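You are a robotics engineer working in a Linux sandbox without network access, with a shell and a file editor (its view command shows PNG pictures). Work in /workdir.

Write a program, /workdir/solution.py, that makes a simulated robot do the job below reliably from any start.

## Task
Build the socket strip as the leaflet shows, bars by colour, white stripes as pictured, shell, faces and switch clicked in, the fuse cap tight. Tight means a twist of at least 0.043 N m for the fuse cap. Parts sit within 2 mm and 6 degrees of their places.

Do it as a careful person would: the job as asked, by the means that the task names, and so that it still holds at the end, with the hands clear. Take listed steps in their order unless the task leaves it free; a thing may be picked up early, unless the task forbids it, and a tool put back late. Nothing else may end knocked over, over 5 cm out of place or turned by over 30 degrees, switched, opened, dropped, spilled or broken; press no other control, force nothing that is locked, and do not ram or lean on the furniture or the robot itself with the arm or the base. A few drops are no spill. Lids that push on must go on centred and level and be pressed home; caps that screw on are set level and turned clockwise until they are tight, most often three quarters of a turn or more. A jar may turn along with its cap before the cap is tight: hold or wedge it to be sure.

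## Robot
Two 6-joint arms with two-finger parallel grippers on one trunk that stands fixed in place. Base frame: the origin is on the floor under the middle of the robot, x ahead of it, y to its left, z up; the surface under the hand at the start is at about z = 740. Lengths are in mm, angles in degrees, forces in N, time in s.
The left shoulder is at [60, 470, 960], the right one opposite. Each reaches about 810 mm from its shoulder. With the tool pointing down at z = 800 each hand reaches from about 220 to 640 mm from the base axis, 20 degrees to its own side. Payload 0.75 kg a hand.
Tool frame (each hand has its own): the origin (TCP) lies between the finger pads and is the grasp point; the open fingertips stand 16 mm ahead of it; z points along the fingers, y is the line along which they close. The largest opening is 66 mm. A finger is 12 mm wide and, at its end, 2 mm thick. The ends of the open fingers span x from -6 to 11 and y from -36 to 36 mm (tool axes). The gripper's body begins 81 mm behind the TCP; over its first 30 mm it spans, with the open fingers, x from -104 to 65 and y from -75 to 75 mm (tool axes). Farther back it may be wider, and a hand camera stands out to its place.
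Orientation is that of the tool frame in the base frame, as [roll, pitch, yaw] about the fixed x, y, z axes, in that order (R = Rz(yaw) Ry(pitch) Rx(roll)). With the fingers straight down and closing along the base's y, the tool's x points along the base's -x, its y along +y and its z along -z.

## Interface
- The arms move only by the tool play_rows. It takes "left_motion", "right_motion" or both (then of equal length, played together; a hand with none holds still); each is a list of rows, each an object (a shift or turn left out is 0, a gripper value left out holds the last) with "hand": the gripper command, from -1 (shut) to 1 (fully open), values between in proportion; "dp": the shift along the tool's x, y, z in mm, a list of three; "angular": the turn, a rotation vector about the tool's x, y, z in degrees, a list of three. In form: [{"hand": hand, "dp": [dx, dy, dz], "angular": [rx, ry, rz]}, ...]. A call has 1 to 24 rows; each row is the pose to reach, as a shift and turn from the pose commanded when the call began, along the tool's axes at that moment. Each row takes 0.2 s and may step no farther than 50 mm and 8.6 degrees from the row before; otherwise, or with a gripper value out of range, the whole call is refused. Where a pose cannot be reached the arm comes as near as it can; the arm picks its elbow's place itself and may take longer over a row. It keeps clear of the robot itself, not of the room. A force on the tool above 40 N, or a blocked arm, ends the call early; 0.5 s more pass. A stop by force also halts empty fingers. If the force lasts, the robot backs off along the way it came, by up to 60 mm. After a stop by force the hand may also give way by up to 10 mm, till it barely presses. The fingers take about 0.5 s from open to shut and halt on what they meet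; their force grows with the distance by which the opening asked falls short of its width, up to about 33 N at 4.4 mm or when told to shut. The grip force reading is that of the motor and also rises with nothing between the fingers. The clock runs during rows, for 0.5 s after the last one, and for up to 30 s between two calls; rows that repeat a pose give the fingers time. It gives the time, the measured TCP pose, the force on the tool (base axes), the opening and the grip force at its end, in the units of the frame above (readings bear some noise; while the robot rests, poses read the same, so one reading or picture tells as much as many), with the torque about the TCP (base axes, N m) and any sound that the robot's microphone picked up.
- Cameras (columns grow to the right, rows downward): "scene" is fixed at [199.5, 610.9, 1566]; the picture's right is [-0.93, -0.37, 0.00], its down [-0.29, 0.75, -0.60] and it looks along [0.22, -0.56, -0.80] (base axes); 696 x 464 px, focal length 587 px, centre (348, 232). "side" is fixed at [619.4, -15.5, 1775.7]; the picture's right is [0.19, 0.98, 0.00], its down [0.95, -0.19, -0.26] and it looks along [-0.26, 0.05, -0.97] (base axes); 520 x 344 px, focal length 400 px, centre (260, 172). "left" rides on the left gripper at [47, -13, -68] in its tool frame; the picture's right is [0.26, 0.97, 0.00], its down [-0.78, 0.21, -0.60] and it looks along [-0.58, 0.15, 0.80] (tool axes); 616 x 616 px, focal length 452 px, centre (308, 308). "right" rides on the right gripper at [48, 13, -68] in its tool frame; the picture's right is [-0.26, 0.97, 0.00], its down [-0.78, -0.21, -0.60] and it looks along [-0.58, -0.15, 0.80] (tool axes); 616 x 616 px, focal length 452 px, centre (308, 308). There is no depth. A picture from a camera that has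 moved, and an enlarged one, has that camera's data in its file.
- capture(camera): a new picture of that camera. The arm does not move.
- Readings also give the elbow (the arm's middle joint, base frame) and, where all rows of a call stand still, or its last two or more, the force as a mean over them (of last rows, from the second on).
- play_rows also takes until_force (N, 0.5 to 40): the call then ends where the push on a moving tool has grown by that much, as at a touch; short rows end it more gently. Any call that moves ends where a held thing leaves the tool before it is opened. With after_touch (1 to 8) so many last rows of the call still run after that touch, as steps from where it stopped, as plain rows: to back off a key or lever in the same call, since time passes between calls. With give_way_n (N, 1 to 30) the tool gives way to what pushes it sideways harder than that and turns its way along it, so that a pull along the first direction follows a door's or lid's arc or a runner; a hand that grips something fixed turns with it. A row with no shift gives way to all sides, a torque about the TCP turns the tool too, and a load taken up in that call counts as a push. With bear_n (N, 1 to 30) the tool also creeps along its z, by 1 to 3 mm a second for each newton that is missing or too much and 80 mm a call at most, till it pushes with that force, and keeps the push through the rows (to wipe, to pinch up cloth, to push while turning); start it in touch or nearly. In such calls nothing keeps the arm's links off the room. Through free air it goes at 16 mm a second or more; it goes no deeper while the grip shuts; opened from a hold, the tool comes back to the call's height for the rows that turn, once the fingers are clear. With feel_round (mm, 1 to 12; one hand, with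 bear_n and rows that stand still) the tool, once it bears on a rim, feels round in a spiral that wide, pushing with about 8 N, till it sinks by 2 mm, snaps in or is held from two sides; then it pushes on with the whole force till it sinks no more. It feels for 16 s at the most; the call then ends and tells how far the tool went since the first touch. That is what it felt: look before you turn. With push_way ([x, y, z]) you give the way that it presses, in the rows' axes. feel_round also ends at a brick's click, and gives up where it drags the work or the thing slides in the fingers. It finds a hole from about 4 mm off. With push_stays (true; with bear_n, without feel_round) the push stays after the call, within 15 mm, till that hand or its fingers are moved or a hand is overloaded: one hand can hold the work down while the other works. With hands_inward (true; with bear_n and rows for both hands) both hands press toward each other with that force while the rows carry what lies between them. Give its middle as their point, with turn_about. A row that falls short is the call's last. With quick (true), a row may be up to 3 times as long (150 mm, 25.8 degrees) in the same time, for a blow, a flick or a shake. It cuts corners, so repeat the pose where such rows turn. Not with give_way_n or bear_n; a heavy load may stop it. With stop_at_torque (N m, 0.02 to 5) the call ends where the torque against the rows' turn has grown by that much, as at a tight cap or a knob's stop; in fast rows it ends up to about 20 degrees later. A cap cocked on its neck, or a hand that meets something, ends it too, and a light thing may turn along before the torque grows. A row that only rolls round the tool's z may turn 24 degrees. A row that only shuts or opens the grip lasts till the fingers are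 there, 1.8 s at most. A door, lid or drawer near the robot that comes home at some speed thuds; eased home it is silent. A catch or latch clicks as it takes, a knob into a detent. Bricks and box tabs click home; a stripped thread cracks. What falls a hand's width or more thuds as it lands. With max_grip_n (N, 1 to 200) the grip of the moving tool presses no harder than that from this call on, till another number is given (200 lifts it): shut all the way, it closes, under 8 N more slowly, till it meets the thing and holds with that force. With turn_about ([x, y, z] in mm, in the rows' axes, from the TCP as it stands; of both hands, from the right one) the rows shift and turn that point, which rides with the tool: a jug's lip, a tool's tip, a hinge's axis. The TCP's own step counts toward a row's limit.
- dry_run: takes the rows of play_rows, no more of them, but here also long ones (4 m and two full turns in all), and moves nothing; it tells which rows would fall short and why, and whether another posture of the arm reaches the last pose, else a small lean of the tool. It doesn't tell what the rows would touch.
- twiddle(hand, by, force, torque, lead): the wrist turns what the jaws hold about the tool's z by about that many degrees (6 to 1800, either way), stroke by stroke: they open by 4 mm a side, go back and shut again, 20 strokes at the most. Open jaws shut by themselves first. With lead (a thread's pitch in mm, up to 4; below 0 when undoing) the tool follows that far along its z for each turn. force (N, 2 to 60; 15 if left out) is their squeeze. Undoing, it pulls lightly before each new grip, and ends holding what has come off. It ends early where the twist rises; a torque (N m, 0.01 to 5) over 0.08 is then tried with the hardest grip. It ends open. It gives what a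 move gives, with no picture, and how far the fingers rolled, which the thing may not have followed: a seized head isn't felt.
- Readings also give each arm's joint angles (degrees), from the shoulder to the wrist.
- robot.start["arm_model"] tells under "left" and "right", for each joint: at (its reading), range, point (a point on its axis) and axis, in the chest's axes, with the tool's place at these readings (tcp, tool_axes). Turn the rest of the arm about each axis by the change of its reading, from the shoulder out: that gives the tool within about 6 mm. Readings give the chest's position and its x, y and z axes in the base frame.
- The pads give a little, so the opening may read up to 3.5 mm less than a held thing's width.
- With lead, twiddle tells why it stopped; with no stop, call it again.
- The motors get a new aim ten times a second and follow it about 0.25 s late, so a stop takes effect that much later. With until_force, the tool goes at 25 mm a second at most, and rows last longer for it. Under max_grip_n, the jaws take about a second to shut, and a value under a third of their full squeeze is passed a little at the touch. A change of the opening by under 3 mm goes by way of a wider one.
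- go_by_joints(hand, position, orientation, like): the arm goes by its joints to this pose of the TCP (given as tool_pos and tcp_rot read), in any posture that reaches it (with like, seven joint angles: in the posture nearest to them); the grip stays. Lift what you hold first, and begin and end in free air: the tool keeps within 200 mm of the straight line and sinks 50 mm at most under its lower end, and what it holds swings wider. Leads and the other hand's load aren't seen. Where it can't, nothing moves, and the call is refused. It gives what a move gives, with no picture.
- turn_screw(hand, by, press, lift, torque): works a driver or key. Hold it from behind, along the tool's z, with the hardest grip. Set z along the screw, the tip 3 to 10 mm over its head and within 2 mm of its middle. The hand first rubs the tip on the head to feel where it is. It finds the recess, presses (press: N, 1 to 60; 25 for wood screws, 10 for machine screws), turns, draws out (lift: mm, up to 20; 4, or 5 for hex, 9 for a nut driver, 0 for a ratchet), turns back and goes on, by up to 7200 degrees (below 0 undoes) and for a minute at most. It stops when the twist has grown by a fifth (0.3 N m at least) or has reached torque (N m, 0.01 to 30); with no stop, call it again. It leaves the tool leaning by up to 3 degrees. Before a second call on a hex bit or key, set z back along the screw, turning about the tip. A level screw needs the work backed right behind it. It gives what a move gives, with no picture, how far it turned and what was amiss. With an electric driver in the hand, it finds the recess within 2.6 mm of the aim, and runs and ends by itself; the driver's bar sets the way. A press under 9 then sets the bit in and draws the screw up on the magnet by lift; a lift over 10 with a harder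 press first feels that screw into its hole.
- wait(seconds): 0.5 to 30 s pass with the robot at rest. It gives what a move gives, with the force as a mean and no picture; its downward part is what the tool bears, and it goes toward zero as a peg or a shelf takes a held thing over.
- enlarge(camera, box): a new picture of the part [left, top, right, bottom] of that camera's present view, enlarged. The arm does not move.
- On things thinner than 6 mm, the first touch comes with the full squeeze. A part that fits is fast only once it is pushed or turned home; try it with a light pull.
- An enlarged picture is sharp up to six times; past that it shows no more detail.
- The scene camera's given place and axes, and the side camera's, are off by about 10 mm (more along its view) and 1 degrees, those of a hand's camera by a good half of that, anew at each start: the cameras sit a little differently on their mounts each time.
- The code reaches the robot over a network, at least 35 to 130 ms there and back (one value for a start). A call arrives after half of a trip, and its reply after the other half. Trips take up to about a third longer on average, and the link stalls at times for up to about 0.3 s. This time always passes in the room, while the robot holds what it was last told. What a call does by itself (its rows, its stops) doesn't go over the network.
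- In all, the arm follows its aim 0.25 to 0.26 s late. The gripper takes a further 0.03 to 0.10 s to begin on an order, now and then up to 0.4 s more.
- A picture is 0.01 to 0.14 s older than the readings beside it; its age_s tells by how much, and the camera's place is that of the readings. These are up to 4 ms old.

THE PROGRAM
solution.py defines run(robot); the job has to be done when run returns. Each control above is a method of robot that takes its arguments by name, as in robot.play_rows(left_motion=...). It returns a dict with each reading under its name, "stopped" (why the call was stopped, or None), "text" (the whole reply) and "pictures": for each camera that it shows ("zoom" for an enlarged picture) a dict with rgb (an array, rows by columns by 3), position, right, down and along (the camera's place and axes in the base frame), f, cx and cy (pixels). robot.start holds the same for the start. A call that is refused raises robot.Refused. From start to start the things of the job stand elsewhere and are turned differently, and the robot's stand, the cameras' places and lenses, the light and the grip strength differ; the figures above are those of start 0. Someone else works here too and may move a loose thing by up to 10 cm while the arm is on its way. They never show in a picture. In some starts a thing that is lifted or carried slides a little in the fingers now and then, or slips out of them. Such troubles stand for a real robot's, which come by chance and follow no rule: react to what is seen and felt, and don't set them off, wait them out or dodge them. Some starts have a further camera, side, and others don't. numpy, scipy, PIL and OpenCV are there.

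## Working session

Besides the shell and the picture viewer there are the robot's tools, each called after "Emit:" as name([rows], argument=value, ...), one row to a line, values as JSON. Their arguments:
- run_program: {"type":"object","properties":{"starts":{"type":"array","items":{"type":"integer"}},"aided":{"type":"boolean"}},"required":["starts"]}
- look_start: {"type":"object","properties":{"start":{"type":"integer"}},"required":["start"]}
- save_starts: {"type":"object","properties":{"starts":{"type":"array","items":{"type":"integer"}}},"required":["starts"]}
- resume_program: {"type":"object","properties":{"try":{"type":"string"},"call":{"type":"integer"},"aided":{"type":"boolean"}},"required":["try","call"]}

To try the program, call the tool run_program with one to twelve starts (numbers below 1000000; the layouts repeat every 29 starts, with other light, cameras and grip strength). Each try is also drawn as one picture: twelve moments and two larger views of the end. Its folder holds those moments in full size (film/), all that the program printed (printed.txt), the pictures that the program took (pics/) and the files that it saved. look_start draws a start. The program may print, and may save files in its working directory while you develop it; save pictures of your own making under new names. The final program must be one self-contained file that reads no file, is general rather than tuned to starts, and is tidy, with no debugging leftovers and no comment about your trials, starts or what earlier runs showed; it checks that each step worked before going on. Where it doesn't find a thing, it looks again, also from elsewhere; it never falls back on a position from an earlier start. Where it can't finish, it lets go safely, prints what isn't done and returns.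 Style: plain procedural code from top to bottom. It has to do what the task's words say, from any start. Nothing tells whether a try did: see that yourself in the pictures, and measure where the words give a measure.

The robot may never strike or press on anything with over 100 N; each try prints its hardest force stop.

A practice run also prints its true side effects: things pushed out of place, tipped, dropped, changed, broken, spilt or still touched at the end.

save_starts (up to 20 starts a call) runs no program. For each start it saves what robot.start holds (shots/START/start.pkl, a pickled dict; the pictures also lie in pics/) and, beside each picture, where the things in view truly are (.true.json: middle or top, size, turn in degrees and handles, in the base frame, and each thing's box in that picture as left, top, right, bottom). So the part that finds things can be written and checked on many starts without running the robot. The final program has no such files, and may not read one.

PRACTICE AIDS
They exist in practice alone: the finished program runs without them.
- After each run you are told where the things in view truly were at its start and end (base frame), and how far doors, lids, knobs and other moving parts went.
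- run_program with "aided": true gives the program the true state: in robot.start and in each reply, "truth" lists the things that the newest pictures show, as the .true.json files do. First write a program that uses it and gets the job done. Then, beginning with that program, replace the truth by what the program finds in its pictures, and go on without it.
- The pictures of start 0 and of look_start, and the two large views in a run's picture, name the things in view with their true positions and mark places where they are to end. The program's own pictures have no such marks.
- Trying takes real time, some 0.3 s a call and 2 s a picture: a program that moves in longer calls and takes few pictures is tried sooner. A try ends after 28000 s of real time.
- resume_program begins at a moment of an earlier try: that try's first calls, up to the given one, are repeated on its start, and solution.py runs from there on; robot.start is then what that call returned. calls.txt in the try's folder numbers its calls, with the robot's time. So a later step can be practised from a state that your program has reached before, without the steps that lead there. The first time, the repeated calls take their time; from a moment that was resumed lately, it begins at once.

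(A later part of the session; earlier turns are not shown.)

```bash
cd /workdir; cat src/50_survey.py; cat src/70_planning.py
```

```text
# ---------------------------------------------------------------------------- survey

# Where the left hand's camera looks (x, y), from how far, and the tool's yaw and tilt.
SURVEY = ((470, 50, 400, -35, 0), (440, 90, 330, 90, -37), (440, 270, 390, -20, -20),
          (470, 60, 350, -105, -5), (460, 60, 390, 170, -35), (480, 250, 400, -175, -30))

ERROR_SIZES = np.array([0.5, 0.5, 0.5, 2.5, 2.5, 2.5, 10, 5, 5, 7, 7, 7, 1.2, 1.2, 1.2])
MAP_CELL = 2.0
MAP_XY = np.dstack(np.mgrid[200:800:MAP_CELL, -520:520:MAP_CELL])


def looking(hand, point, distance, yaw, tilt):
    """The tool pose that has the point in the middle of the picture."""
    T = downward(np.zeros(3), yaw, tilt)
    camera = T @ mount(hand)
    return moved(T, point - camera[..., :3, 2] * distance - camera[..., :3, 3])


def begin(robot):
    STATE.update(robot=robot, sightings=[])
    for hand in HANDS:
        picture = robot.start["pictures"][hand]
        ARM[hand] = dict(errors=np.zeros(15), bias=np.zeros(6), held=None,
                         given_mount=inv(read_pose(robot.start, hand)) @ camera_pose(picture),
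                         lens=dict(f=picture["f"], cx=picture["cx"], cy=picture["cy"], size=len(picture["rgb"])))
    take_in(robot.start)
    for hand in HANDS:
        q = ARM[hand]["q"]
        ARM[hand]["aim"] = q - trailing(q, np.zeros(6))


def plan_view(view, picture, z):
    """The picture laid onto the map's grid at this height, and where it is valid."""
    pixels = project(view, np.dstack([MAP_XY, np.full(MAP_XY.shape[:2], z)]))
    pixels = pixels.clip(-99, 9999).astype(np.float32)
    return (cv2.remap(picture, pixels, None, cv2.INTER_LINEAR),
            cv2.remap(view["free"], pixels, None, cv2.INTER_NEAREST).astype(np.float32))


def shell_guesses(view):
    """Places and turns of light bars of a shell's size with something darker on both sides."""
    light, valid = plan_view(view, pyramid(view, 0).min(2), BOARD_Z + 18)
    layers = cv2.resize(np.dstack([light * valid, valid]), None, fx=0.5, fy=0.5, interpolation=cv2.INTER_AREA)
    middle = cv2.resize(MAP_XY, layers.shape[1::-1], interpolation=cv2.INTER_AREA)
    grid = np.dstack(np.mgrid[-35:36, -35:36]) * 2 * MAP_CELL
    yaws, scores = np.arange(0, 180, 6), []
    for yaw in yaws:
        along, across = np.moveaxis(grid @ about(2, yaw)[:2, :2], 2, 0)
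        sums = [cv2.filter2D(layers, -1, np.float32(band / band.sum()), borderType=cv2.BORDER_CONSTANT)
                for band in ((abs(along) < 128) & (abs(across - y) < half)
                             for y, half in ((0, 24), (-41, 7), (41, 7)))]
        inner, *beside = (s[..., 0] / np.maximum(s[..., 1], 0.01) for s in sums)
        scores.append((inner - np.maximum(*beside)) * np.sqrt(sums[0][..., 1].clip(0)) * (sums[0][..., 1] > 0.3))
    score, yaw, guesses = np.max(scores, 0), yaws[np.argmax(scores, 0)], []
    for _ in range(3):
        cell = np.unravel_index(score.argmax(), score.shape)
        if score[cell] > 0.1:
            guesses.append(flat(*middle[cell], BOARD_Z, yaw[cell]))
            along, across = np.moveaxis((middle - middle[cell]) @ about(2, yaw[cell])[:2, :2], 2, 0)
            score[(abs(along) < 200) & (abs(across) < 45)] = 0
    return guesses


def note_sighting(view, name, T, firmness):
    """Keeps a fitted pose of a landmark, or of the fingers, for the calibration."""
    spread_ = inv(firmness + belief(100, 30)) + inv(belief(0.3, 0.06))
    STATE["sightings"].append(dict(hand=view["hand"], q=view["q"], name=name, seen=inv(view["camera"]) @ T,
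                                   root=np.linalg.cholesky(inv(spread_)).T))


def calibrate():
    """Finds the arms' errors with which all sightings show the landmarks flat and in one place."""
    sightings = STATE["sightings"]
    names = sorted({s["name"] for s in sightings} - {"fingers"})

    def sighted(s, errors):
        return true_pose(s["hand"], s["q"], errors) @ mount(s["hand"], errors) @ s["seen"]

    def misfit(s, x):
        errors = x[:, 15 * HANDS.index(s["hand"]):][:, :15]
        T = sighted(s, errors)
        if s["name"] == "fingers":
            expected, mid = true_pose(s["hand"], s["q"], errors), np.zeros(3)
        else:
            place = x[:, 30 + 3 * names.index(s["name"]):]
            expected, mid = flat(place[:, 0], place[:, 1], BOARD_Z, place[:, 2]), MODEL[s["name"]]["mid"]
        return np.c_[apply(T, mid) - apply(expected, mid), turn_of(T @ inv(expected))] @ s["root"].T

    x = [ARM[hand]["errors"] for hand in HANDS]
    for name in names:
        T = np.array([sighted(s, ARM[s["hand"]]["errors"]) for s in sightings if s["name"] == name])
        typical = T[np.sqrt(norm((T[:, None] - T) * [90, 90, 90, 1], axis=(2, 3))).sum(1).argmin()]
        x.append([*typical[:2, 3], yaw_of(typical)])
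    x = np.concatenate(x)
    weight = 1 / np.r_[ERROR_SIZES, ERROR_SIZES, np.full(3 * len(names), 1e4)] ** 2
    for tolerance in np.r_[np.geomspace(100, 4, 7), 4]:
        trials = x + np.r_[np.zeros((1, len(x))), np.eye(len(x)) * 1e-3]
        e = np.stack([misfit(s, trials) for s in sightings], 1)
        trust = 1 / (1 + (norm(e[0], axis=1) / tolerance) ** 2)
        e = (e * trust[:, None]).reshape(len(trials), -1)
        J = (e[1:] - e[0]).T / 1e-3
        x = x - np.linalg.solve(J.T @ J + np.diag(weight), J.T @ e[0] + weight * x)
    ARM["left"]["errors"], ARM["right"]["errors"] = x[:15], x[15:30]
    for s, value in zip(sightings, trust):
        s["trust"] = value
    return {name: flat(a, b, BOARD_Z, yaw) for name, (a, b, yaw) in zip(names, x[30:].reshape(-1, 3))}


def find_shell(view, kind, guesses, prior):
    guesses = [T @ flat(x, 0, 0, yaw) for T in guesses for yaw in (0, 180) for x in (-40, 0, 40)]
    return best_fit([view], MODEL[kind], slide(view, MODEL[kind], guesses, 1, 14)[:3], prior)


def fused(views, pictures, z):
    """The mean of the views' pictures on the map."""
    layers = [plan_view(view, picture, z) for view, picture in zip(views, pictures)]
    count = sum(valid for _, valid in layers)
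    return sum(layer * valid for layer, valid in layers) / np.maximum(count, 1), count > 0


def on_map(T, kind, margin=0):
    """The map's cells under a thing that lies flat."""
    local = (MAP_XY - T[:2, 3]) @ T[:2, :2]
    model = MODEL[kind]
    return ((local > model["low"][:2] - margin) & (local < model["high"][:2] + margin)).all(2)


def find_board(views, shell):
    """The board is the patch that has the colour of the shell's surroundings."""
    around = on_map(shell, "lower", 45) & ~on_map(shell, "lower", 20)
    layers = [plan_view(view, pyramid(view, 0), BOARD_Z) for view in views]
    votes = count = 0
    for layer, valid in layers:
        ring = layer[around & (valid > 0)]
        if len(ring) > 300:
            darker = ring[ring[:, 1] <= np.median(ring[:, 1])]
            change = layer - np.median(darker, 0)
            alike = (abs(change[..., 1]) < 0.4) & (abs(change[..., 2] - change[..., 0]) < 0.12)
            votes, count = votes + alike * valid, count + valid
    patch = cv2.morphologyEx(np.uint8(votes > count / 2), cv2.MORPH_OPEN, np.ones((5, 5), np.uint8))
    labels = cv2.connectedComponents(patch)[1]
    cells = MAP_XY[labels == np.bincount(labels[around & (patch > 0)]).argmax()]
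    middle, (length, width), yaw = cv2.minAreaRect(cells.astype(np.float32))
    guess = flat(*middle, BOARD_Z, yaw + 90 * (width > length))
    guesses = [guess @ flat(x, y, 0) for x in (0, -20, 20) for y in (0, -20, 20)]
    return best_fit(views, MODEL["board"], guesses, belief([20, 20, 0.1], [0.01, 0.01, 3]))[0]


def sight_landmarks(views, places):
    """Fits the landmarks and the fingers anew in each view, and calibrates by them."""
    STATE["sightings"] = []
    for view in views:
        for name, place in places.items():
            screens = [(other, T) for other, T in places.items() if other not in (name, "board")]
            T, score, firmness = fit([view], MODEL[name], place, belief(10, 2), screens=screens)
            if score > 0.4:
                note_sighting(view, name, T, firmness)
        whole = dict(view, free=np.ones_like(view["free"]))
        T, score, firmness = fit([whole], finger_model(view["width"]), view["tool"], belief(3, 1))
        if score > 0.55:
            note_sighting(view, "fingers", T, firmness)
    places = calibrate()
    for view in views:
        update_view(view)
    return places


def calibrate_by(views):
    """Calibrates both arms by the shells and the board, and gives the places of these."""
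    STATE["sightings"] = []
    for view in views:
        guesses = shell_guesses(view)
        found = {kind: find_shell(view, kind, guesses, belief(30, 6)) for kind in ("lower", "upper")}
        for kind, (T, score, firmness) in found.items():
            rivals = [other for U, other, _ in found.values()
                      if other > score > 0 and norm(U[:2, 3] - T[:2, 3]) < 60]
            if score > 0.5 and not rivals:
                note_sighting(view, kind, T, firmness)
    if {s["name"] for s in STATE["sightings"]} != {"lower", "upper"}:
        return None
    places = calibrate()
    for view in views:
        update_view(view)
    places = sight_landmarks(views, places)
    places = sight_landmarks(views, dict(places, board=find_board(views, places["lower"])))
    for hand in HANDS:
        trusted = [s["name"] for s in STATE["sightings"] if s["hand"] == hand and s["trust"] > 0.5]
        if "fingers" not in trusted or len(trusted) - trusted.count("fingers") < 6:
            return None
    return places if len(places) == 3 else None


def survey_views(hand, shift=(0, 0)):
    views, side = [], SIDE[hand]
    for x, y, distance, yaw, tilt in SURVEY:
        goal = looking(hand, np.array([x + shift[0], side * y + shift[1], BOARD_Z]), distance, side * yaw, tilt)
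        if within_range(joints_for(hand, goal)):
            bring(hand, goal)
            views.append(snap(hand))
    return views


def look_at(point, radius, toward=Z, hands=HANDS, unlike=(), distance=190):
    """A close view of the point, from about the given direction and not from those of others."""
    yaw, tilt = (a.ravel() for a in np.meshgrid(np.arange(0, 360, 15), np.arange(-45, 31, 7.5)))
    options = []
    for hand in hands:
        poses = looking(hand, point, distance, yaw, tilt)
        back = -(poses @ mount(hand))[:, :3, 2]
        lowest = apply(poses, carried_points(hand))[..., 2].min(1)
        poses = moved(poses, back * (np.maximum(BOARD_Z + 80 - lowest, 0) / back[:, 2])[:, None])
        q = joints_for(hand, poses)
        cost = angle_between(back, toward) + 0.12 * abs(q - ARM[hand]["q"]).max(1)
        cost += 25 * (hand != STATE.get("active")) + 1000 * ~within_range(q, 3)
        cost += 4 * np.maximum(angle_between(back, Z) - 45, 0)
        for view in unlike:
            cost += 3 * np.maximum(40 - angle_between(back, view["camera"][:3, 3] - point), 0)
        options.append((cost.min(), hand, poses[cost.argmin()]))
    cost, hand, goal = min(options, key=lambda option: option[0])
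    if cost >= 1000:
        raise OutOfReach("no camera reaches the place %s" % point.round())
    bring(hand, goal)
    return snap(hand, point, radius)


# ---------------------------------------------------------------------------- planning


def all_round(z, width, cost=0):
    return [((0, 0, z), about(2, yaw) @ X, width, cost) for yaw in range(0, 180, 15)]


# The point between the pads, the closing axis, the part's width there, and a dislike.
GRIPS = {
    "lower": [((x, 0, 14), Y, 56, abs(x) / 30) for x in (0, -30, 30, -60, 60)],
    "strip": [((x, 0, 19), Y, 56, abs(x) / 30) for x in (0, -20, 20)],
    "upper": [((x, 0, 17), Y, 56, abs(x + 55) / 15) for x in (-55, -70, -40, -25)],
    "bar": [((x, 0, 20), Y, 4.8, abs(x) / 25) for x in (0, -50, 50)],
    "inlet": [((7.5, 0, 20), Y, 26, 0), ((7.5, 0, 12), Y, 26, 0.3), ((0, 0, 20), X, 22, 1),
              ((0, 0, 12), X, 22, 1.3)],
    "holder": all_round(35, 16) + all_round(25, 16, 0.3),
    "shutter": [((0, 0, 11), Y, 5, 0), ((0, 0, 11), X, 15, 0.5), ((0, 0, 1.5), X, 22, 1),
                ((0, 0, 1.5), Y, 16, 1)],
    "face": [((0, 0, 13), Y, 46, 0), ((0, 0, 13), X, 46, 0)],
    "fuse": all_round(29, 6),
    "switch": all_round(19, 22) + all_round(6, 15.1, 0.5),
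    "cap": all_round(11, 17.9) + all_round(7.5, 17.9, 0.3),
}
FOLD = {"lower": 1, "strip": 1, "upper": 1, "bar": 2, "inlet": 1, "holder": 4, "shutter": 2, "face": 1,
        "fuse": 24, "switch": 24, "cap": 24}
PICK_GAP, RELEASE_GAP = 4.0, 2.0
FIELD_LOW, FIELD_SIZE = np.array([150, -600]), np.array([700, 1200])


@lru_cache(None)
def grasps_of(kind):
    """All ways to hold a part: tool poses in its frame, widths, openings to come with, and costs."""
    poses, widths, costs = [], [], []
    angles = np.arange(0, 360, 7.5)
    for point, axis, width, cost in GRIPS[kind]:
        for closing in (axis, -axis):
            R = np.c_[np.cross(closing, -Z), closing, -Z] @ about(1, angles)
            for depth in (5, 3, 1.5):
                poses.append(pose(point + R @ [-0.5 if kind == "cap" else -3.2, 0, depth - 16], R))
                widths.append(0 * angles + width)
                costs.append(0 * angles + cost + 0.3 * (5 - depth))
    poses, widths, costs = map(np.concatenate, (poses, widths, costs))
    free = np.ones(len(poses), bool)
    for shift in (Z + 2.5 * X, Z - 2.5 * X):
        points = apply(poses, hand_points(widths + 1.5)[:, :128] + shift)
        free &= ~inside(MODEL[kind]["shapes"], points).any(1)
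    openings = np.minimum(np.ptp(hull_of(kind) @ poses[:, :3, 1].T, axis=0) + 2 * PICK_GAP, 66)
    return dict(pose=poses[free], width=widths[free], opening=openings[free], cost=costs[free],
                release=widths[free] + 2 * RELEASE_GAP)


def field_cells(points):
    cells = np.clip(np.round(points[..., :2] - FIELD_LOW).astype(int), 0, FIELD_SIZE - 1)
    return cells[..., 0], cells[..., 1]


def heights(without=()):
    """The height of everything on the table, widened by a little and by some more."""
    local = apply(inv(STATE["board"]), np.dstack([*np.indices(FIELD_SIZE) + FIELD_LOW[:, None, None],
                                                  np.zeros(FIELD_SIZE)]))
    beyond = (abs(local[..., :2]) - MODEL["board"]["high"][:2]).max(2)
    field = np.where(beyond < 0, BOARD_Z, TABLE_Z + 1.5).astype(np.float32)
    for name, thing in THING.items():
        if name not in without and thing["pose"] is not None:
            points = apply(thing["pose"], skin_of(thing["kind"]))
            np.maximum.at(field, field_cells(points), points[:, 2].astype(np.float32))
    return [cv2.dilate(field, cv2.getStructuringElement(cv2.MORPH_ELLIPSE, (size, size)))
            for size in (3, 9)]


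def reach_cost(hand, poses):
    """How awkward the arm stands at these poses; infinite where it cannot come down to them."""
    q = joints_for(hand, poses)
    tilt = angle_between(poses[..., :3, 2], -Z)
    cost = (tilt / 30) ** 2 + np.maximum(50 - q[..., 2], 0) / 15 + np.maximum(abs(q[..., 5]) - 140, 0) / 30
    good = within_range(q, 4) & within_range(joints_for(hand, moved(poses, 40 * Z))) & (tilt < 56)
    return np.where(good, cost, np.inf)


def room_cost(poses, widths, openings, fields):
    """How tight it is round the hand at these poses; infinite where it would touch."""
    points = np.concatenate([apply(poses, hand_points(openings)),
                             apply(poses, hand_points(widths)[:, :64])], 1)
    cells = field_cells(points)
    back = 16 - np.r_[HAND_POINTS[:, 2], HAND_POINTS[:64, 2]]
    near, far = ((points[..., 2] - field[cells] - 0.05 * back).min(1) for field in fields)
    return np.where(near > 0.8, np.clip(2.5 - near, 0, 2) / 2 + np.clip(1 - far, 0, 3) / 2, np.inf)


def grasp_costs(hand, kind, places, stage, fields, chosen=None):
    """The cost of each grasp (columns) of the part at each of its places (rows)."""
    grasps, widths, openings = (grasps_of(kind)[key] for key in ("pose", "width", stage))
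    cost = np.full((len(places), len(grasps)), np.inf)
    steep = places[:, 2, :3] @ grasps[:, :3, 2].T < -0.55
    i, j = np.nonzero(steep if chosen is None else steep & chosen)
    poses = places[i] @ grasps[j]
    value = reach_cost(hand, poses) + (poses[:, 2, 1] / 0.35) ** 2
    for part in np.array_split(np.flatnonzero(np.isfinite(value)), len(value) // 3000 + 1):
        value[part] += room_cost(poses[part], widths[j[part]], openings[j[part]], fields) if fields else 0
    cost[i, j] = value
    return cost


def alike_seats(kind, seat):
    return seat @ flat(0, 0, 0, np.arange(FOLD[kind]) * 360 / FOLD[kind])


def best_of(total, hand, places):
    i, j = np.unravel_index(total.argmin(), total.shape)
    return dict(cost=total[i, j], hand=hand, grasp=j, place=places[i])


def cheapest(plans):
    return min(plans, key=lambda plan: plan["cost"])


def pick_costs(hand, name, fields):
    thing = THING[name]
    cost = grasp_costs(hand, thing["kind"], thing["pose"][None], "opening", fields)[0]
    return cost + grasps_of(thing["kind"])["cost"] + 1.5 * thing.get("failed", {}).get(hand, 0)


def seat_costs(hand, kind, seats, fields):
    """The cap needs an upright tool, since the wrist has to turn it."""
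    upright = grasps_of(kind)["pose"][:, 2, 2] < -0.999 if kind == "cap" else None
    return grasp_costs(hand, kind, THING["lower"]["pose"] @ seats, "release", fields, upright)


def direct_plan(name, seat):
    """The best hand and grasp that take the part straight to its seat in the strip."""
    kind, fields = THING[name]["kind"], heights([name])
    seats = alike_seats(kind, seat)
    return cheapest(best_of(pick_costs(hand, name, fields) + seat_costs(hand, kind, seats, fields), hand, seats)
                    for hand in HANDS)


def free_room(fields):
    """For each cell, how far the bare board reaches round it."""
    return cv2.distanceTransform(np.uint8(fields[0] == BOARD_Z), cv2.DIST_L2, 5)


def stretch(hand, points):
    """How far the points lie beyond the easy reach of an upright tool."""
    return np.maximum(norm(points[..., :2] - shoulder(hand)[:2], axis=-1) - 560, 0) / 50


def free_spots(fields, radius):
    """Bare places on the board, for either hand and for both."""
    cells = np.mgrid[250:600:10, -350:350:10].reshape(2, -1).T
    room = free_room(fields)[field_cells(cells)] - radius
    left, right = (stretch(hand, cells) for hand in HANDS)
    crowding = np.where(room > 10, np.maximum(40 - room, 0) / 12, np.inf)
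    spots = []
    for cost in (left + right, 3 * left + right, left + 3 * right) * 3:
        if np.isfinite(crowding).any():
            spots.append(cells[(cost + crowding).argmin()])
            crowding[norm(cells - spots[-1], axis=1) < 45] = np.inf
    if not spots:
        raise Trouble("the board has no free place")
    return np.array(spots)


def resting(kind, down, spots):
    """The part on the board at these spots, turned every way, with this side of it downward."""
    R = about(2, np.arange(0, 360, 15)) @ swing(down, -Z)
    low = (hull_of(kind) @ R[0, 2]).min()
    p = np.c_[spots, np.full(len(spots), BOARD_Z - low)][:, None] - R @ MODEL[kind]["mid"] * [1, 1, 0]
    return pose(p, R).reshape(-1, 4, 4)


def tipping_angle(kind):
    skin = skin_of(kind)
    return np.degrees(np.arctan2(np.ptp(skin[skin[:, 2] < 1, :2], axis=0).min() / 2, skin[:, 2].mean()))


def stage_plan(name, seat):
    """A place to set the part down, the right way up or nearer to it, so that it can go in."""
    kind, fields = THING[name]["kind"], heights([name])
    spots, seats = free_spots(fields, radius_of(name)), alike_seats(kind, seat)
    last = {hand: seat_costs(hand, kind, seats, fields).min(0) + grasps_of(kind)["cost"] for hand in HANDS}
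    first = {hand: pick_costs(hand, name, fields) for hand in HANDS}

    def onward(down):
        return np.min([(grasp_costs(hand, kind, resting(kind, down, spots), "opening", fields, few(last[hand]))
                        + last[hand]).min(1) for hand in HANDS], 0)

    down = -THING[name]["pose"][2, :3]
    tilt, side = angle_between(down, -Z), unit(down * [1, 1, 0] + 1e-6 * X)
    options, upright = [], onward(-Z)
    for share in (0, 0.3, 0.6):
        lean = share * tipping_angle(kind)
        if lean <= tilt and kind != "fuse":
            options.append((rotation(lean * np.cross(side, Z)) @ -Z, upright + 6 * share))
    if tilt > 50:
        options.append((down, onward(down) + 2))
        options += [(rotation(lean * np.cross(about(2, turn) @ side, Z)) @ -Z, np.full(len(upright), lean / 4))
                    for lean in (90, 105) for turn in (0, 90, 180, 270) if lean < tilt - 25]
    plans = [dict(cost=np.inf)]
    for lowest, later in options:
        places = resting(kind, lowest, spots)
        for hand in HANDS:
            total = grasp_costs(hand, kind, places, "release", fields, few(first[hand]))
            plans.append(best_of(total + first[hand] + later[:, None], hand, places))
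    return cheapest(plans)


def few(costs, count=150):
    """The cheapest ones."""
    return np.isfinite(costs) & (costs <= np.sort(costs)[:count][-1])


def strip_plan(steps):
    """A place for the strip from which these steps are easier; its cost is the change in effort."""
    fields = heights(["lower"] + [name for name, thing in THING.items() if thing.get("seat") is not None])
    strip = THING["lower"]
    x, y, yaw = np.mgrid[270:540:10, -200:260:15, -180:180:15].reshape(3, -1)
    places = np.r_[strip["pose"][None], flat(x, y, BOARD_Z, yaw + yaw_of(strip["pose"]))]
    room = free_room(fields)[field_cells(apply(places, spread(204, 15) * 102 * X))].min(1) - 28
    effort = np.where(room > 14, np.maximum(28 - room, 0) / 7, np.inf) + np.r_[0, abs(yaw) / 60]
    effort[0] = 0
    for name, (seat, _) in steps.items():
        far = {hand: stretch(hand, (places @ seat)[:, :3, 3]) ** 2 for hand in HANDS}
        if name == "cap":
            far = {hand: 20 * far[hand] for hand in HANDS}
        effort += np.min([far[hand] + min(stretch(hand, middle_of(name)) ** 2 / 3, 3) for hand in HANDS], 0)
    best = np.argsort(effort)[:300]
    plans = []
    for hand in HANDS:
        first = pick_costs(hand, "lower", fields)
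        total = grasp_costs(hand, strip["kind"], places[best], "release", fields, few(first))
        plans.append(best_of((total + first) / 2 + (effort[best] - effort[0])[:, None], hand, places[best]))
    return cheapest(plans)
```

```bash
cd /workdir; cat src/60_finding.py
```

```text
# ---------------------------------------------------------------------------- finding the parts

PAINT = {"face": "blue", "shutter": "orange", "switch": "red", "inlet": "black", "holder": "black",
         "cap": "black", "fuse": "white"}
SLEEVES = {"brown bar": "orange", "green bar": "green", "blue bar": "blue"}
LEAST_MERIT = {"blue": 0.45, "orange": 0.3, "red": 0.22, "black": 0.09, "white": 0.09, "green": 0.3}
LOOSE = ("inlet", "holder", "switch", "cap", *("%s %d" % (kind, k) for kind in ("shutter", "face") for k in (1, 2, 3)))
# The middle and half width of each colour's hue, and its least saturation.
HUES = {"blue": (230, 14, 0.25), "orange": (16, 7, 0.3), "red": (0, 9, 0.25), "wood": (34, 9, 0.15),
        "green": (115, 30, 0.25)}
# Places on a part that are lighter (1) or darker (-1) than the rest of it.
SPOTS = {"face": ([(x, 19, 15.6) for x in (-8, 0, 8)], 1),
         "inlet": ([(-8.4, y, z) for y, z in PINS], 1),
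         "cap": ([(x, y, -0.3) for x in (-1, 1) for y in (-1, 1)], -1)}


def paint_of(name):
    return SLEEVES.get(name) or PAINT.get(THING[name]["kind"], "white")


def balance_white(views):
    """Takes each camera's white from the upper shell."""
    top = on_map(THING["upper"]["pose"], "upper", -4)
    for hand in HANDS:
        layers = [plan_view(view, view["rgb"], BOARD_Z + 23) for view in views if view["hand"] == hand]
        pixels = np.concatenate([layer[top & (valid > 0)] for layer, valid in layers])
        ARM[hand]["white"] = np.median(pixels, 0)


def ramp(value, zero, one):
    return np.clip((value - zero) / (one - zero), 0, 1).astype(np.float32)


def colours(view):
    """For each colour of the parts, how well every pixel matches it (0 to 1)."""
    if "colours" not in view:
        smooth = cv2.GaussianBlur(view["rgb"].astype(np.float32), (0, 0), 0.8)
        balanced = smooth / np.float32(ARM[view["hand"]]["white"])
        hue, saturation, value = cv2.split(cv2.cvtColor(balanced, cv2.COLOR_RGB2HSV))
        view["colours"] = {
            name: ramp(abs((hue - middle + 180) % 360 - 180), half + 2, half - 2) * ramp(saturation, least, least + 0.1)
            for name, (middle, half, least) in HUES.items()}
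        small = cv2.resize(value, None, fx=113 / view["f"], fy=113 / view["f"], interpolation=cv2.INTER_AREA)
        usual = cv2.resize(cv2.medianBlur(np.uint8(np.clip(160 * small, 0, 255)), 25), value.shape) / 160
        darker = np.log((usual + 0.03) / (value + 0.03))
        grey = ramp(saturation - 0.02 / (value + 0.01), 0.16, 0.08)
        view["colours"]["black"] = grey * (ramp(value, 0.5, 0.3) + ramp(darker, 0.1, 0.5)) / 2
        view["colours"]["white"] = grey * ramp(darker, -0.1, -0.4)
    return view["colours"]


def directions(count):
    """Unit vectors spread evenly over the sphere."""
    k = np.arange(count)
    return about(2, 137.5 * k) @ about(1, np.degrees(np.arccos((2 * k + 1) / count - 1))) @ Z


def turned_alike(kind, turns, R, degrees):
    """Which of the turns leave the part standing as R does, to within this angle."""
    alike = alike_seats(kind, pose(R=R))[:, :3, :3]
    return (turns.reshape(-1, 9) @ alike.reshape(-1, 9).T).max(1) > 1 + 2 * np.cos(np.radians(degrees))


@lru_cache(None)
def turns_of(kind):
    """Orientations of the part all round, without those that look alike."""
    tilts = np.array([swing(down, -Z) for down in np.r_[-np.eye(3)[::-1], np.eye(3), directions(180)]])
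    turns = (about(2, np.arange(0, 360, 12)) @ tilts[:, None]).reshape(-1, 3, 3)
    keep = np.ones(len(turns), bool)
    for k, R in enumerate(turns):
        if keep[k]:
            keep[k + 1:] &= ~turned_alike(kind, turns[k + 1:], R, 10)
    return turns[keep]


@lru_cache(None)
def aspects_of(kind):
    """For eyes all round the part, a sample of the edges in sight and the length of them all."""
    model, eyes, samples = MODEL[kind], directions(400), []
    for eye in eyes:
        P, D, W = visible_edges(model, model["mid"] + 190 * eye)
        some = np.searchsorted(np.cumsum(W), (spread(96, 1)[:, 0] + 1) / 2 * W.sum())
        samples.append((P[some] - model["mid"], D[some], W.sum() * model["spacing"]))
    return eyes, *map(np.array, zip(*samples))


def coloured_edge_maps(view, colour, point, cell, margin):
    """Edge maps round the point with pixels of this size. Edges near the colour count most."""
    zoom = apply(inv(view["camera"]), point)[2] / view["f"] / cell
    small = [cv2.resize(layer, None, fx=zoom, fy=zoom, interpolation=cv2.INTER_AREA)
             for layer in (pyramid(view, 0), colours(view)[colour], np.float32(view["free"]))]
    weight = small[2] * (0.3 + 0.7 * cv2.dilate(small[1], np.ones((3, 3))))
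    return edge_maps(dict(levels=small[:1], free=weight), 0, margin), zoom


def search(views, kind, colour, point, count=24):
    """Poses near the point, resting on the table, in which the part's edges match the views best."""
    model, turns = MODEL[kind], turns_of(kind)
    eyes, points, ways, lengths = aspects_of(kind)
    cell = norm(model["high"] - model["low"]) / 36
    lift = -(turns[:, 2] @ (hull_of(kind) - model["mid"]).T).min(1)
    middles = point * [1, 1, 0] + ((TABLE_Z + BOARD_Z) / 2 + lift[:, None]) * Z
    shifts = np.mgrid[-10:11, -10:11, -3:4].reshape(3, -1).T * [cell, cell, 2.3]
    total = np.zeros((len(turns), len(shifts)), np.float32)
    for view in views:
        maps, zoom = coloured_edge_maps(view, colour, point, cell, 14)
        column, row = np.round((project(view, point + shifts) - project(view, point)) * zoom + 14).clip(0, 28).astype(int).T
        back = inv(view["camera"]) @ pose(middles, turns)
        aspect = (inv(back)[:, :3, 3] @ eyes.T).argmax(1)
        Q = apply(back, points[aspect])
        bins = direction_bins(edge_normals(Q, ways[aspect] @ back[:, :3, :3].transpose(0, 2, 1))[0])
        pixels = (Q[..., :2] / Q[..., 2:] * view["f"] + view["centre"] + 0.5) * zoom
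        u, v = np.moveaxis(pixels.astype(int).clip(0, maps.shape[1] - 1), 2, 0)
        for k in range(len(turns)):
            total[k] += (maps[bins[k], v[k], u[k]].mean(0)[row, column] - 0.07) * lengths[aspect[k]]
    score, guesses = total.max(1), []
    for _ in range(count):
        k = score.argmax()
        guesses.append(pose(middles[k] + shifts[total[k].argmax()] - turns[k] @ model["mid"], turns[k]))
        score[turned_alike(kind, turns, turns[k], 18)] = -np.inf
    return guesses


def corners_of(shape):
    form, _, low, high = shape
    ring = about(2, np.arange(45, 405, 90 if form == "box" else 22.5))[:, :, 0] * (2**0.5 if form == "box" else 1)
    return (low + high) / 2 + np.r_[ring + Z, ring - Z] * (high - low) / 2


def silhouette(view, kind, T):
    """The pixels that the coloured blocks of the part cover."""
    drawn = np.zeros(view["free"].shape, np.uint8)
    for shape in MODEL[kind]["shapes"][{"switch": 1, "bar": 4}.get(kind, 0):]:
        if shape[1]:
            pixels = project(view, apply(T, corners_of(shape))).clip(-999, 9999).astype(np.int32)
            cv2.fillConvexPoly(drawn, cv2.convexHull(pixels), 1)
    return drawn


def colour_match(view, kind, colour, T):
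    """How much more of the part's colour there is within its outline than just outside."""
    drawn, layer = silhouette(view, kind, T), colours(view)[colour]
    size = int(view["f"] * 5 / apply(inv(view["camera"]), T[:3, 3])[2]) | 1
    around = cv2.dilate(drawn, np.ones((size, size), np.uint8)) - drawn
    within, outside = (cv2.mean(layer, mask * view["free"])[0] for mask in (drawn, around))
    return (within - outside) * (0.1 if colour in ("black", "white") else 0.5)


def spot_match(view, kind, T):
    """How well the part's light or dark spots show (-1 to 1)."""
    if kind not in SPOTS:
        return 0
    spots, sign = np.array(SPOTS[kind][0], float), SPOTS[kind][1]
    pixels = project(view, apply(T, spots))
    seen = in_sight(view, pixels) & ~screened(MODEL[kind], spots, apply(inv(T), view["camera"][:3, 3]))
    if not seen.any():
        return 0
    light, (u, v) = pyramid(view, 0).min(2), np.round(pixels[seen]).astype(int).T
    usual = np.median(light[silhouette(view, kind, T) > 0])
    return np.tanh(2 * sign * (light[v, u] - usual)).sum() / len(spots)


def lying_flat(kind, T):
    """The nearest pose with a side of the part level, and the angle to it."""
    k = abs(T[2, :3]).argmax()
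    turn = turn_of(swing(T[:3, k] * np.sign(T[2, k]), Z))
    return nudged(T, np.r_[0, 0, 0, turn], apply(T, MODEL[kind]["mid"])), norm(turn)


def fit_resting(views, kind, T, stages):
    """Fits a loose part; one that is nearly level is taken to be level."""
    level, angle = lying_flat(kind, T)
    if angle < 7:
        return fit(views, MODEL[kind], level, belief(3, [0.05, 0.05, 10]), stages)[:2]
    return fit(views, MODEL[kind], T, belief(3, 10), stages)[:2]


def merit(views, kind, colour, T):
    """How well a fitted pose explains the views. Parts rest on something, mostly upright."""
    model, values = MODEL[kind], []
    for view in views:
        U, score, _ = fit([view], model, T, belief(0.7, 0.5), WIDE[3:])
        length = edges_in_view(view, model, U)[3].sum() * model["spacing"]
        values.append((score - 0.2) * length / (6 * norm(model["high"] - model["low"]))
                      + colour_match(view, kind, colour, U) + 0.12 * spot_match(view, kind, U))
    lowest = apply(T, hull_of(kind))[:, 2].min()
    return (np.mean(values) + 0.01 * T[2, 2] + 0.02 * (lying_flat(kind, T)[1] < 1)
            - 0.03 * abs(lowest - np.clip(lowest, TABLE_Z - 2, BOARD_Z + 2)))


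def variants(kind, T):
    """Poses that are easily taken for this one."""
    mid = MODEL[kind]["mid"]
    turns = {"holder": about(2, np.arange(15, 90, 15)), "inlet": about(0, [90, 180, 270]),
             "face": about(2, [90, 180, 270]), "cap": about(0, [180])}.get(kind, [])
    return [T @ pose(mid - R @ mid, R) for R in turns]


def recognise(views, kind, colour, point):
    """The merit and the pose of this kind of part, taken for what lies at the point."""
    fits = [fit_resting(views, kind, T, WIDE[:4]) for T in search(views, kind, colour, point)]
    poses = [T for T, _ in sorted(fits, key=lambda pair: -pair[1])[:8]]
    for _ in range(2):
        poses = [fit_resting(views, kind, T, WIDE[2:5])[0] for T in poses]
        value, T = max(((merit(views, kind, colour, T), T) for T in poses), key=lambda pair: pair[0])
        poses = [T, lying_flat(kind, T)[0], *variants(kind, T)]
    return value, T


def vacant(colour):
    """The map's cells where no known thing could be taken for a part of this colour."""
    free = np.ones(MAP_XY.shape[:2], bool)
    for thing in THING.values():
        alike = colour in ("black", "white", PAINT.get(thing["kind"])) or thing["kind"] == "bar"
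        if alike and thing["pose"] is not None:
            corners = apply(thing["pose"], hull_of(thing["kind"]))[:, :2]
            cells = np.round((corners - MAP_XY[0, 0]) / MAP_CELL).astype(np.int32)[:, ::-1]
            free &= cv2.fillConvexPoly(np.zeros(free.shape, np.uint8), cv2.convexHull(cells.copy()), 1) == 0
    return free


def blobs(views, colour):
    """Places where a patch of this colour and of a part's size lies, with its clearness."""
    layer, seen = fused(views, [colours(view)[colour] for view in views], BOARD_Z + 5)
    layer = np.float32(layer * ndimage.binary_erosion(vacant(colour), iterations=2, border_value=1))
    size = {"blue": 18, "black": 8}.get(colour, 7) / MAP_CELL
    middle = cv2.GaussianBlur(layer, (0, 0), size / 2)
    around = [ndimage.shift(middle, 3 * size * about(2, a)[:2, 0], order=0) for a in range(0, 360, 15)]
    score = (middle - np.minimum(around[:12], around[12:]).max(0)) * seen
    beyond = abs((MAP_XY - STATE["board"][:2, 3]) @ STATE["board"][:2, :2]) - MODEL["board"]["high"][:2]
    score *= ramp(beyond.max(2), 250, 50)
    found = []
    while score.max() > 0.08 and len(found) < 16:
        cell = np.unravel_index(score.argmax(), score.shape)
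        found.append((score[cell], np.r_[MAP_XY[cell], BOARD_Z + 5]))
        score[norm(MAP_XY - MAP_XY[cell], axis=2) < 2.2 * size * MAP_CELL] = 0
    return found


def examine(point, names):
    """Looks closely at the point, and gives the pose to that one of these parts that lies there."""
    kinds = sorted({THING[name]["kind"] for name in names})
    colour = paint_of(names[0])
    least, views = LEAST_MERIT[colour], []
    for count in (3, 2):
        for _ in range(count):
            views.append(look_at(point, max(map(radius_of, names)) + 18, unlike=views[-3:]))
        value, T, kind = max(((*recognise(views, kind, colour, point), kind) for kind in kinds), key=lambda found: found[0])
        point = apply(T, MODEL[kind]["mid"])
        say("examine", kind, round(value, 2), point, "tilt", angle_between(T[:3, 2], Z).round(), yaw_of(T).round())
        if not least / 2 < value < least + 0.06:
            break
    taken = [name for name, thing in THING.items() if thing["kind"] == kind and thing["pose"] is not None
             and norm(middle_of(name) - point) < radius_of(name) / 2]
    if value < least or taken:
        return
    if kind == "inlet":
        views.append(look_at(point, 35, toward=unit(0.9 * Z - T[:3, 0])))
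        T = recognise(views, kind, colour, point)[1]
    name = next(name for name in names if THING[name]["kind"] == kind)
    lowest = apply(T, hull_of(kind))[:, 2].min()
    for level in (TABLE_Z, BOARD_Z):
        if abs(lowest - level) < 1.8:
            T = moved(T, (level - lowest) * Z)
    THING[name]["pose"] = T
    note(name, views[-1], T, value, np.eye(6))


def missing(names):
    return [name for name in names if THING[name]["pose"] is None]


def find_parts(views, names, near=None):
    """Examines the patches of the parts' colours, the clearest first, until all are found."""
    for colour in sorted(set(map(paint_of, names)), reverse=True):
        alike = [name for name in names if paint_of(name) == colour]
        found = blobs(views, colour)
        if near is not None:
            found.sort(key=lambda blob: -blob[0] / (1 + (norm(blob[1] - near) / 150) ** 2))
        for _, point in found:
            if missing(alike) and vacant(colour)[tuple(np.int32((point[:2] - MAP_XY[0, 0]) / MAP_CELL))]:
                with suppress(OutOfReach):
                    examine(point, missing(alike))


def whiteness(views, point):
    """How much of something light and grey, as the fuse is, the views show round the point."""
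    layer = fused(views, [colours(view)["white"] for view in views], point[2])[0]
    return layer[norm(MAP_XY - point[:2], axis=2) < 8].sum()


def find_stands(views):
    """Finds the wooden rack and block on the board, and the bars and the fuse that stand in them."""
    wood = fused(views, [colours(view)["wood"] for view in views], BOARD_Z + 10)[0] > 0.5
    wood = ndimage.binary_fill_holes(wood & on_map(STATE["board"], "board", -8))
    labels, count = ndimage.label(ndimage.binary_opening(wood, iterations=4))
    boxes = [cv2.minAreaRect(np.float32(MAP_XY[labels == k + 1])) for k in range(count)]
    for kind in ("rack", "block"):
        model = MODEL[kind]
        misfits = [norm(sorted(size)[::-1] - (model["high"] - model["low"])[:2]) for _, size, _ in boxes]
        if min(misfits, default=99) > 40:
            raise Trouble("the %s is not to be seen" % kind)
        middle, (length, width), yaw = boxes[np.argmin(misfits)]
        guesses = [flat(*middle, BOARD_Z, yaw + 90 * (width > length) + turn) @ flat(-model["mid"][0], 0, 0)
                   for turn in (0, 180)]
        view = look_at(np.r_[middle, BOARD_Z + 10], 100, distance=240)
        guess = max(guesses, key=lambda T: whiteness(views, apply(T, 30 * Z)))
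        THING[kind]["pose"] = fit([view], model, guess, belief([5, 5, 0.3], [0.1, 0.1, 3]))[0]
        note(kind, view, THING[kind]["pose"], 0, np.eye(6))
        if kind == "rack":
            find_bars(view)
    THING["fuse"]["pose"] = moved(THING["block"]["pose"], 2 * Z)


def find_bars(view):
    """Tells by their sleeves' colours which bar stands in which slot of the rack."""
    slots = THING["rack"]["pose"] @ flat(0, np.array([-35, 0, 35]), 2)
    sleeves = np.mgrid[-36:37:8, -2:3, 13:14].reshape(3, -1).T
    u, v = np.moveaxis(project(view, apply(slots, sleeves)).astype(int).clip(0, len(view["free"]) - 1), 2, 0)
    for name in missing(SLEEVES):
        share = colours(view)[SLEEVES[name]][v, u].mean(1)
        say(name, np.round(share * 100))
        if share.max() > 0.2:
            THING[name]["pose"] = slots[share.argmax()]


def find_flat(name):
    """Finds a big flat thing that is no longer quite where it was."""
    thing, views = THING[name], []
    model = MODEL[thing["kind"]]
    others = [middle_of(other) for other in ("lower", "upper") if other != name and other in THING]
    guesses = list(thing["pose"] @ flat(*np.mgrid[-70:71:70, -70:71:70, 0:1, -48:49:6].reshape(4, -1)))
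    for _ in range(3):
        views.append(look_at(middle_of(name), 400, unlike=views, distance=360))
        best = [T for T in slide(views[-1], model, guesses, 2, 14) if all(norm(T[:3, 3] - p) > 40 for p in others)]
        T, score, _ = best_fit(views[-1:], model, best[:8], belief([30, 30, 0.3], [0.2, 0.2, 6]))
        note(name, views[-1], T, score, np.eye(6))
        if score > 0.45:
            return set_pose(name, T)
    raise Trouble("the %s is not to be seen" % name)


def find_again(name):
    """Finds a thing that has shifted or fallen: first round its last place, then all over the table."""
    if name in ("lower", "upper"):
        return find_flat(name)
    near = middle_of(name) * [1, 1, 0] + (BOARD_Z + 5) * Z
    THING[name]["pose"], views = None, []
    if name in SLEEVES:
        find_flat("rack")
        find_bars(look_at(middle_of("rack"), 100, distance=240))
    if missing([name]):
        for _ in range(3):
            views.append(look_at(near, 400, unlike=views, distance=330))
        find_parts(views, [name], near)
    if missing([name]):
        find_parts(survey_views("left") + survey_views("right"), [name], near)
    if missing([name]):
        raise Trouble("the %s is not to be seen" % name)


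def survey():
    """Calibrates the arms and finds everything, with a second and third round from other places."""
    for name in ("lower", "upper", "rack", "block", "fuse", *SLEEVES, *LOOSE):
        THING[name] = dict(kind=next(word for word in name.split() if word in MODEL), pose=None)
    for shift in ((0, 0), (-30, 40), (20, -50)):
        views = survey_views("left", shift) + survey_views("right", shift)
        if missing(["lower"]):
            places = calibrate_by(views)
            if places is None:
                continue
            STATE["board"] = places["board"]
            THING["lower"]["pose"], THING["upper"]["pose"] = places["lower"], places["upper"]
            balance_white(views)
        with suppress(Trouble):
            if missing(["rack", "block", *SLEEVES]):
                find_stands(views)
            find_parts(views, missing(LOOSE))
        if not missing(THING):
            return
    raise Trouble("not found: " + ", ".join(missing(THING)))
```

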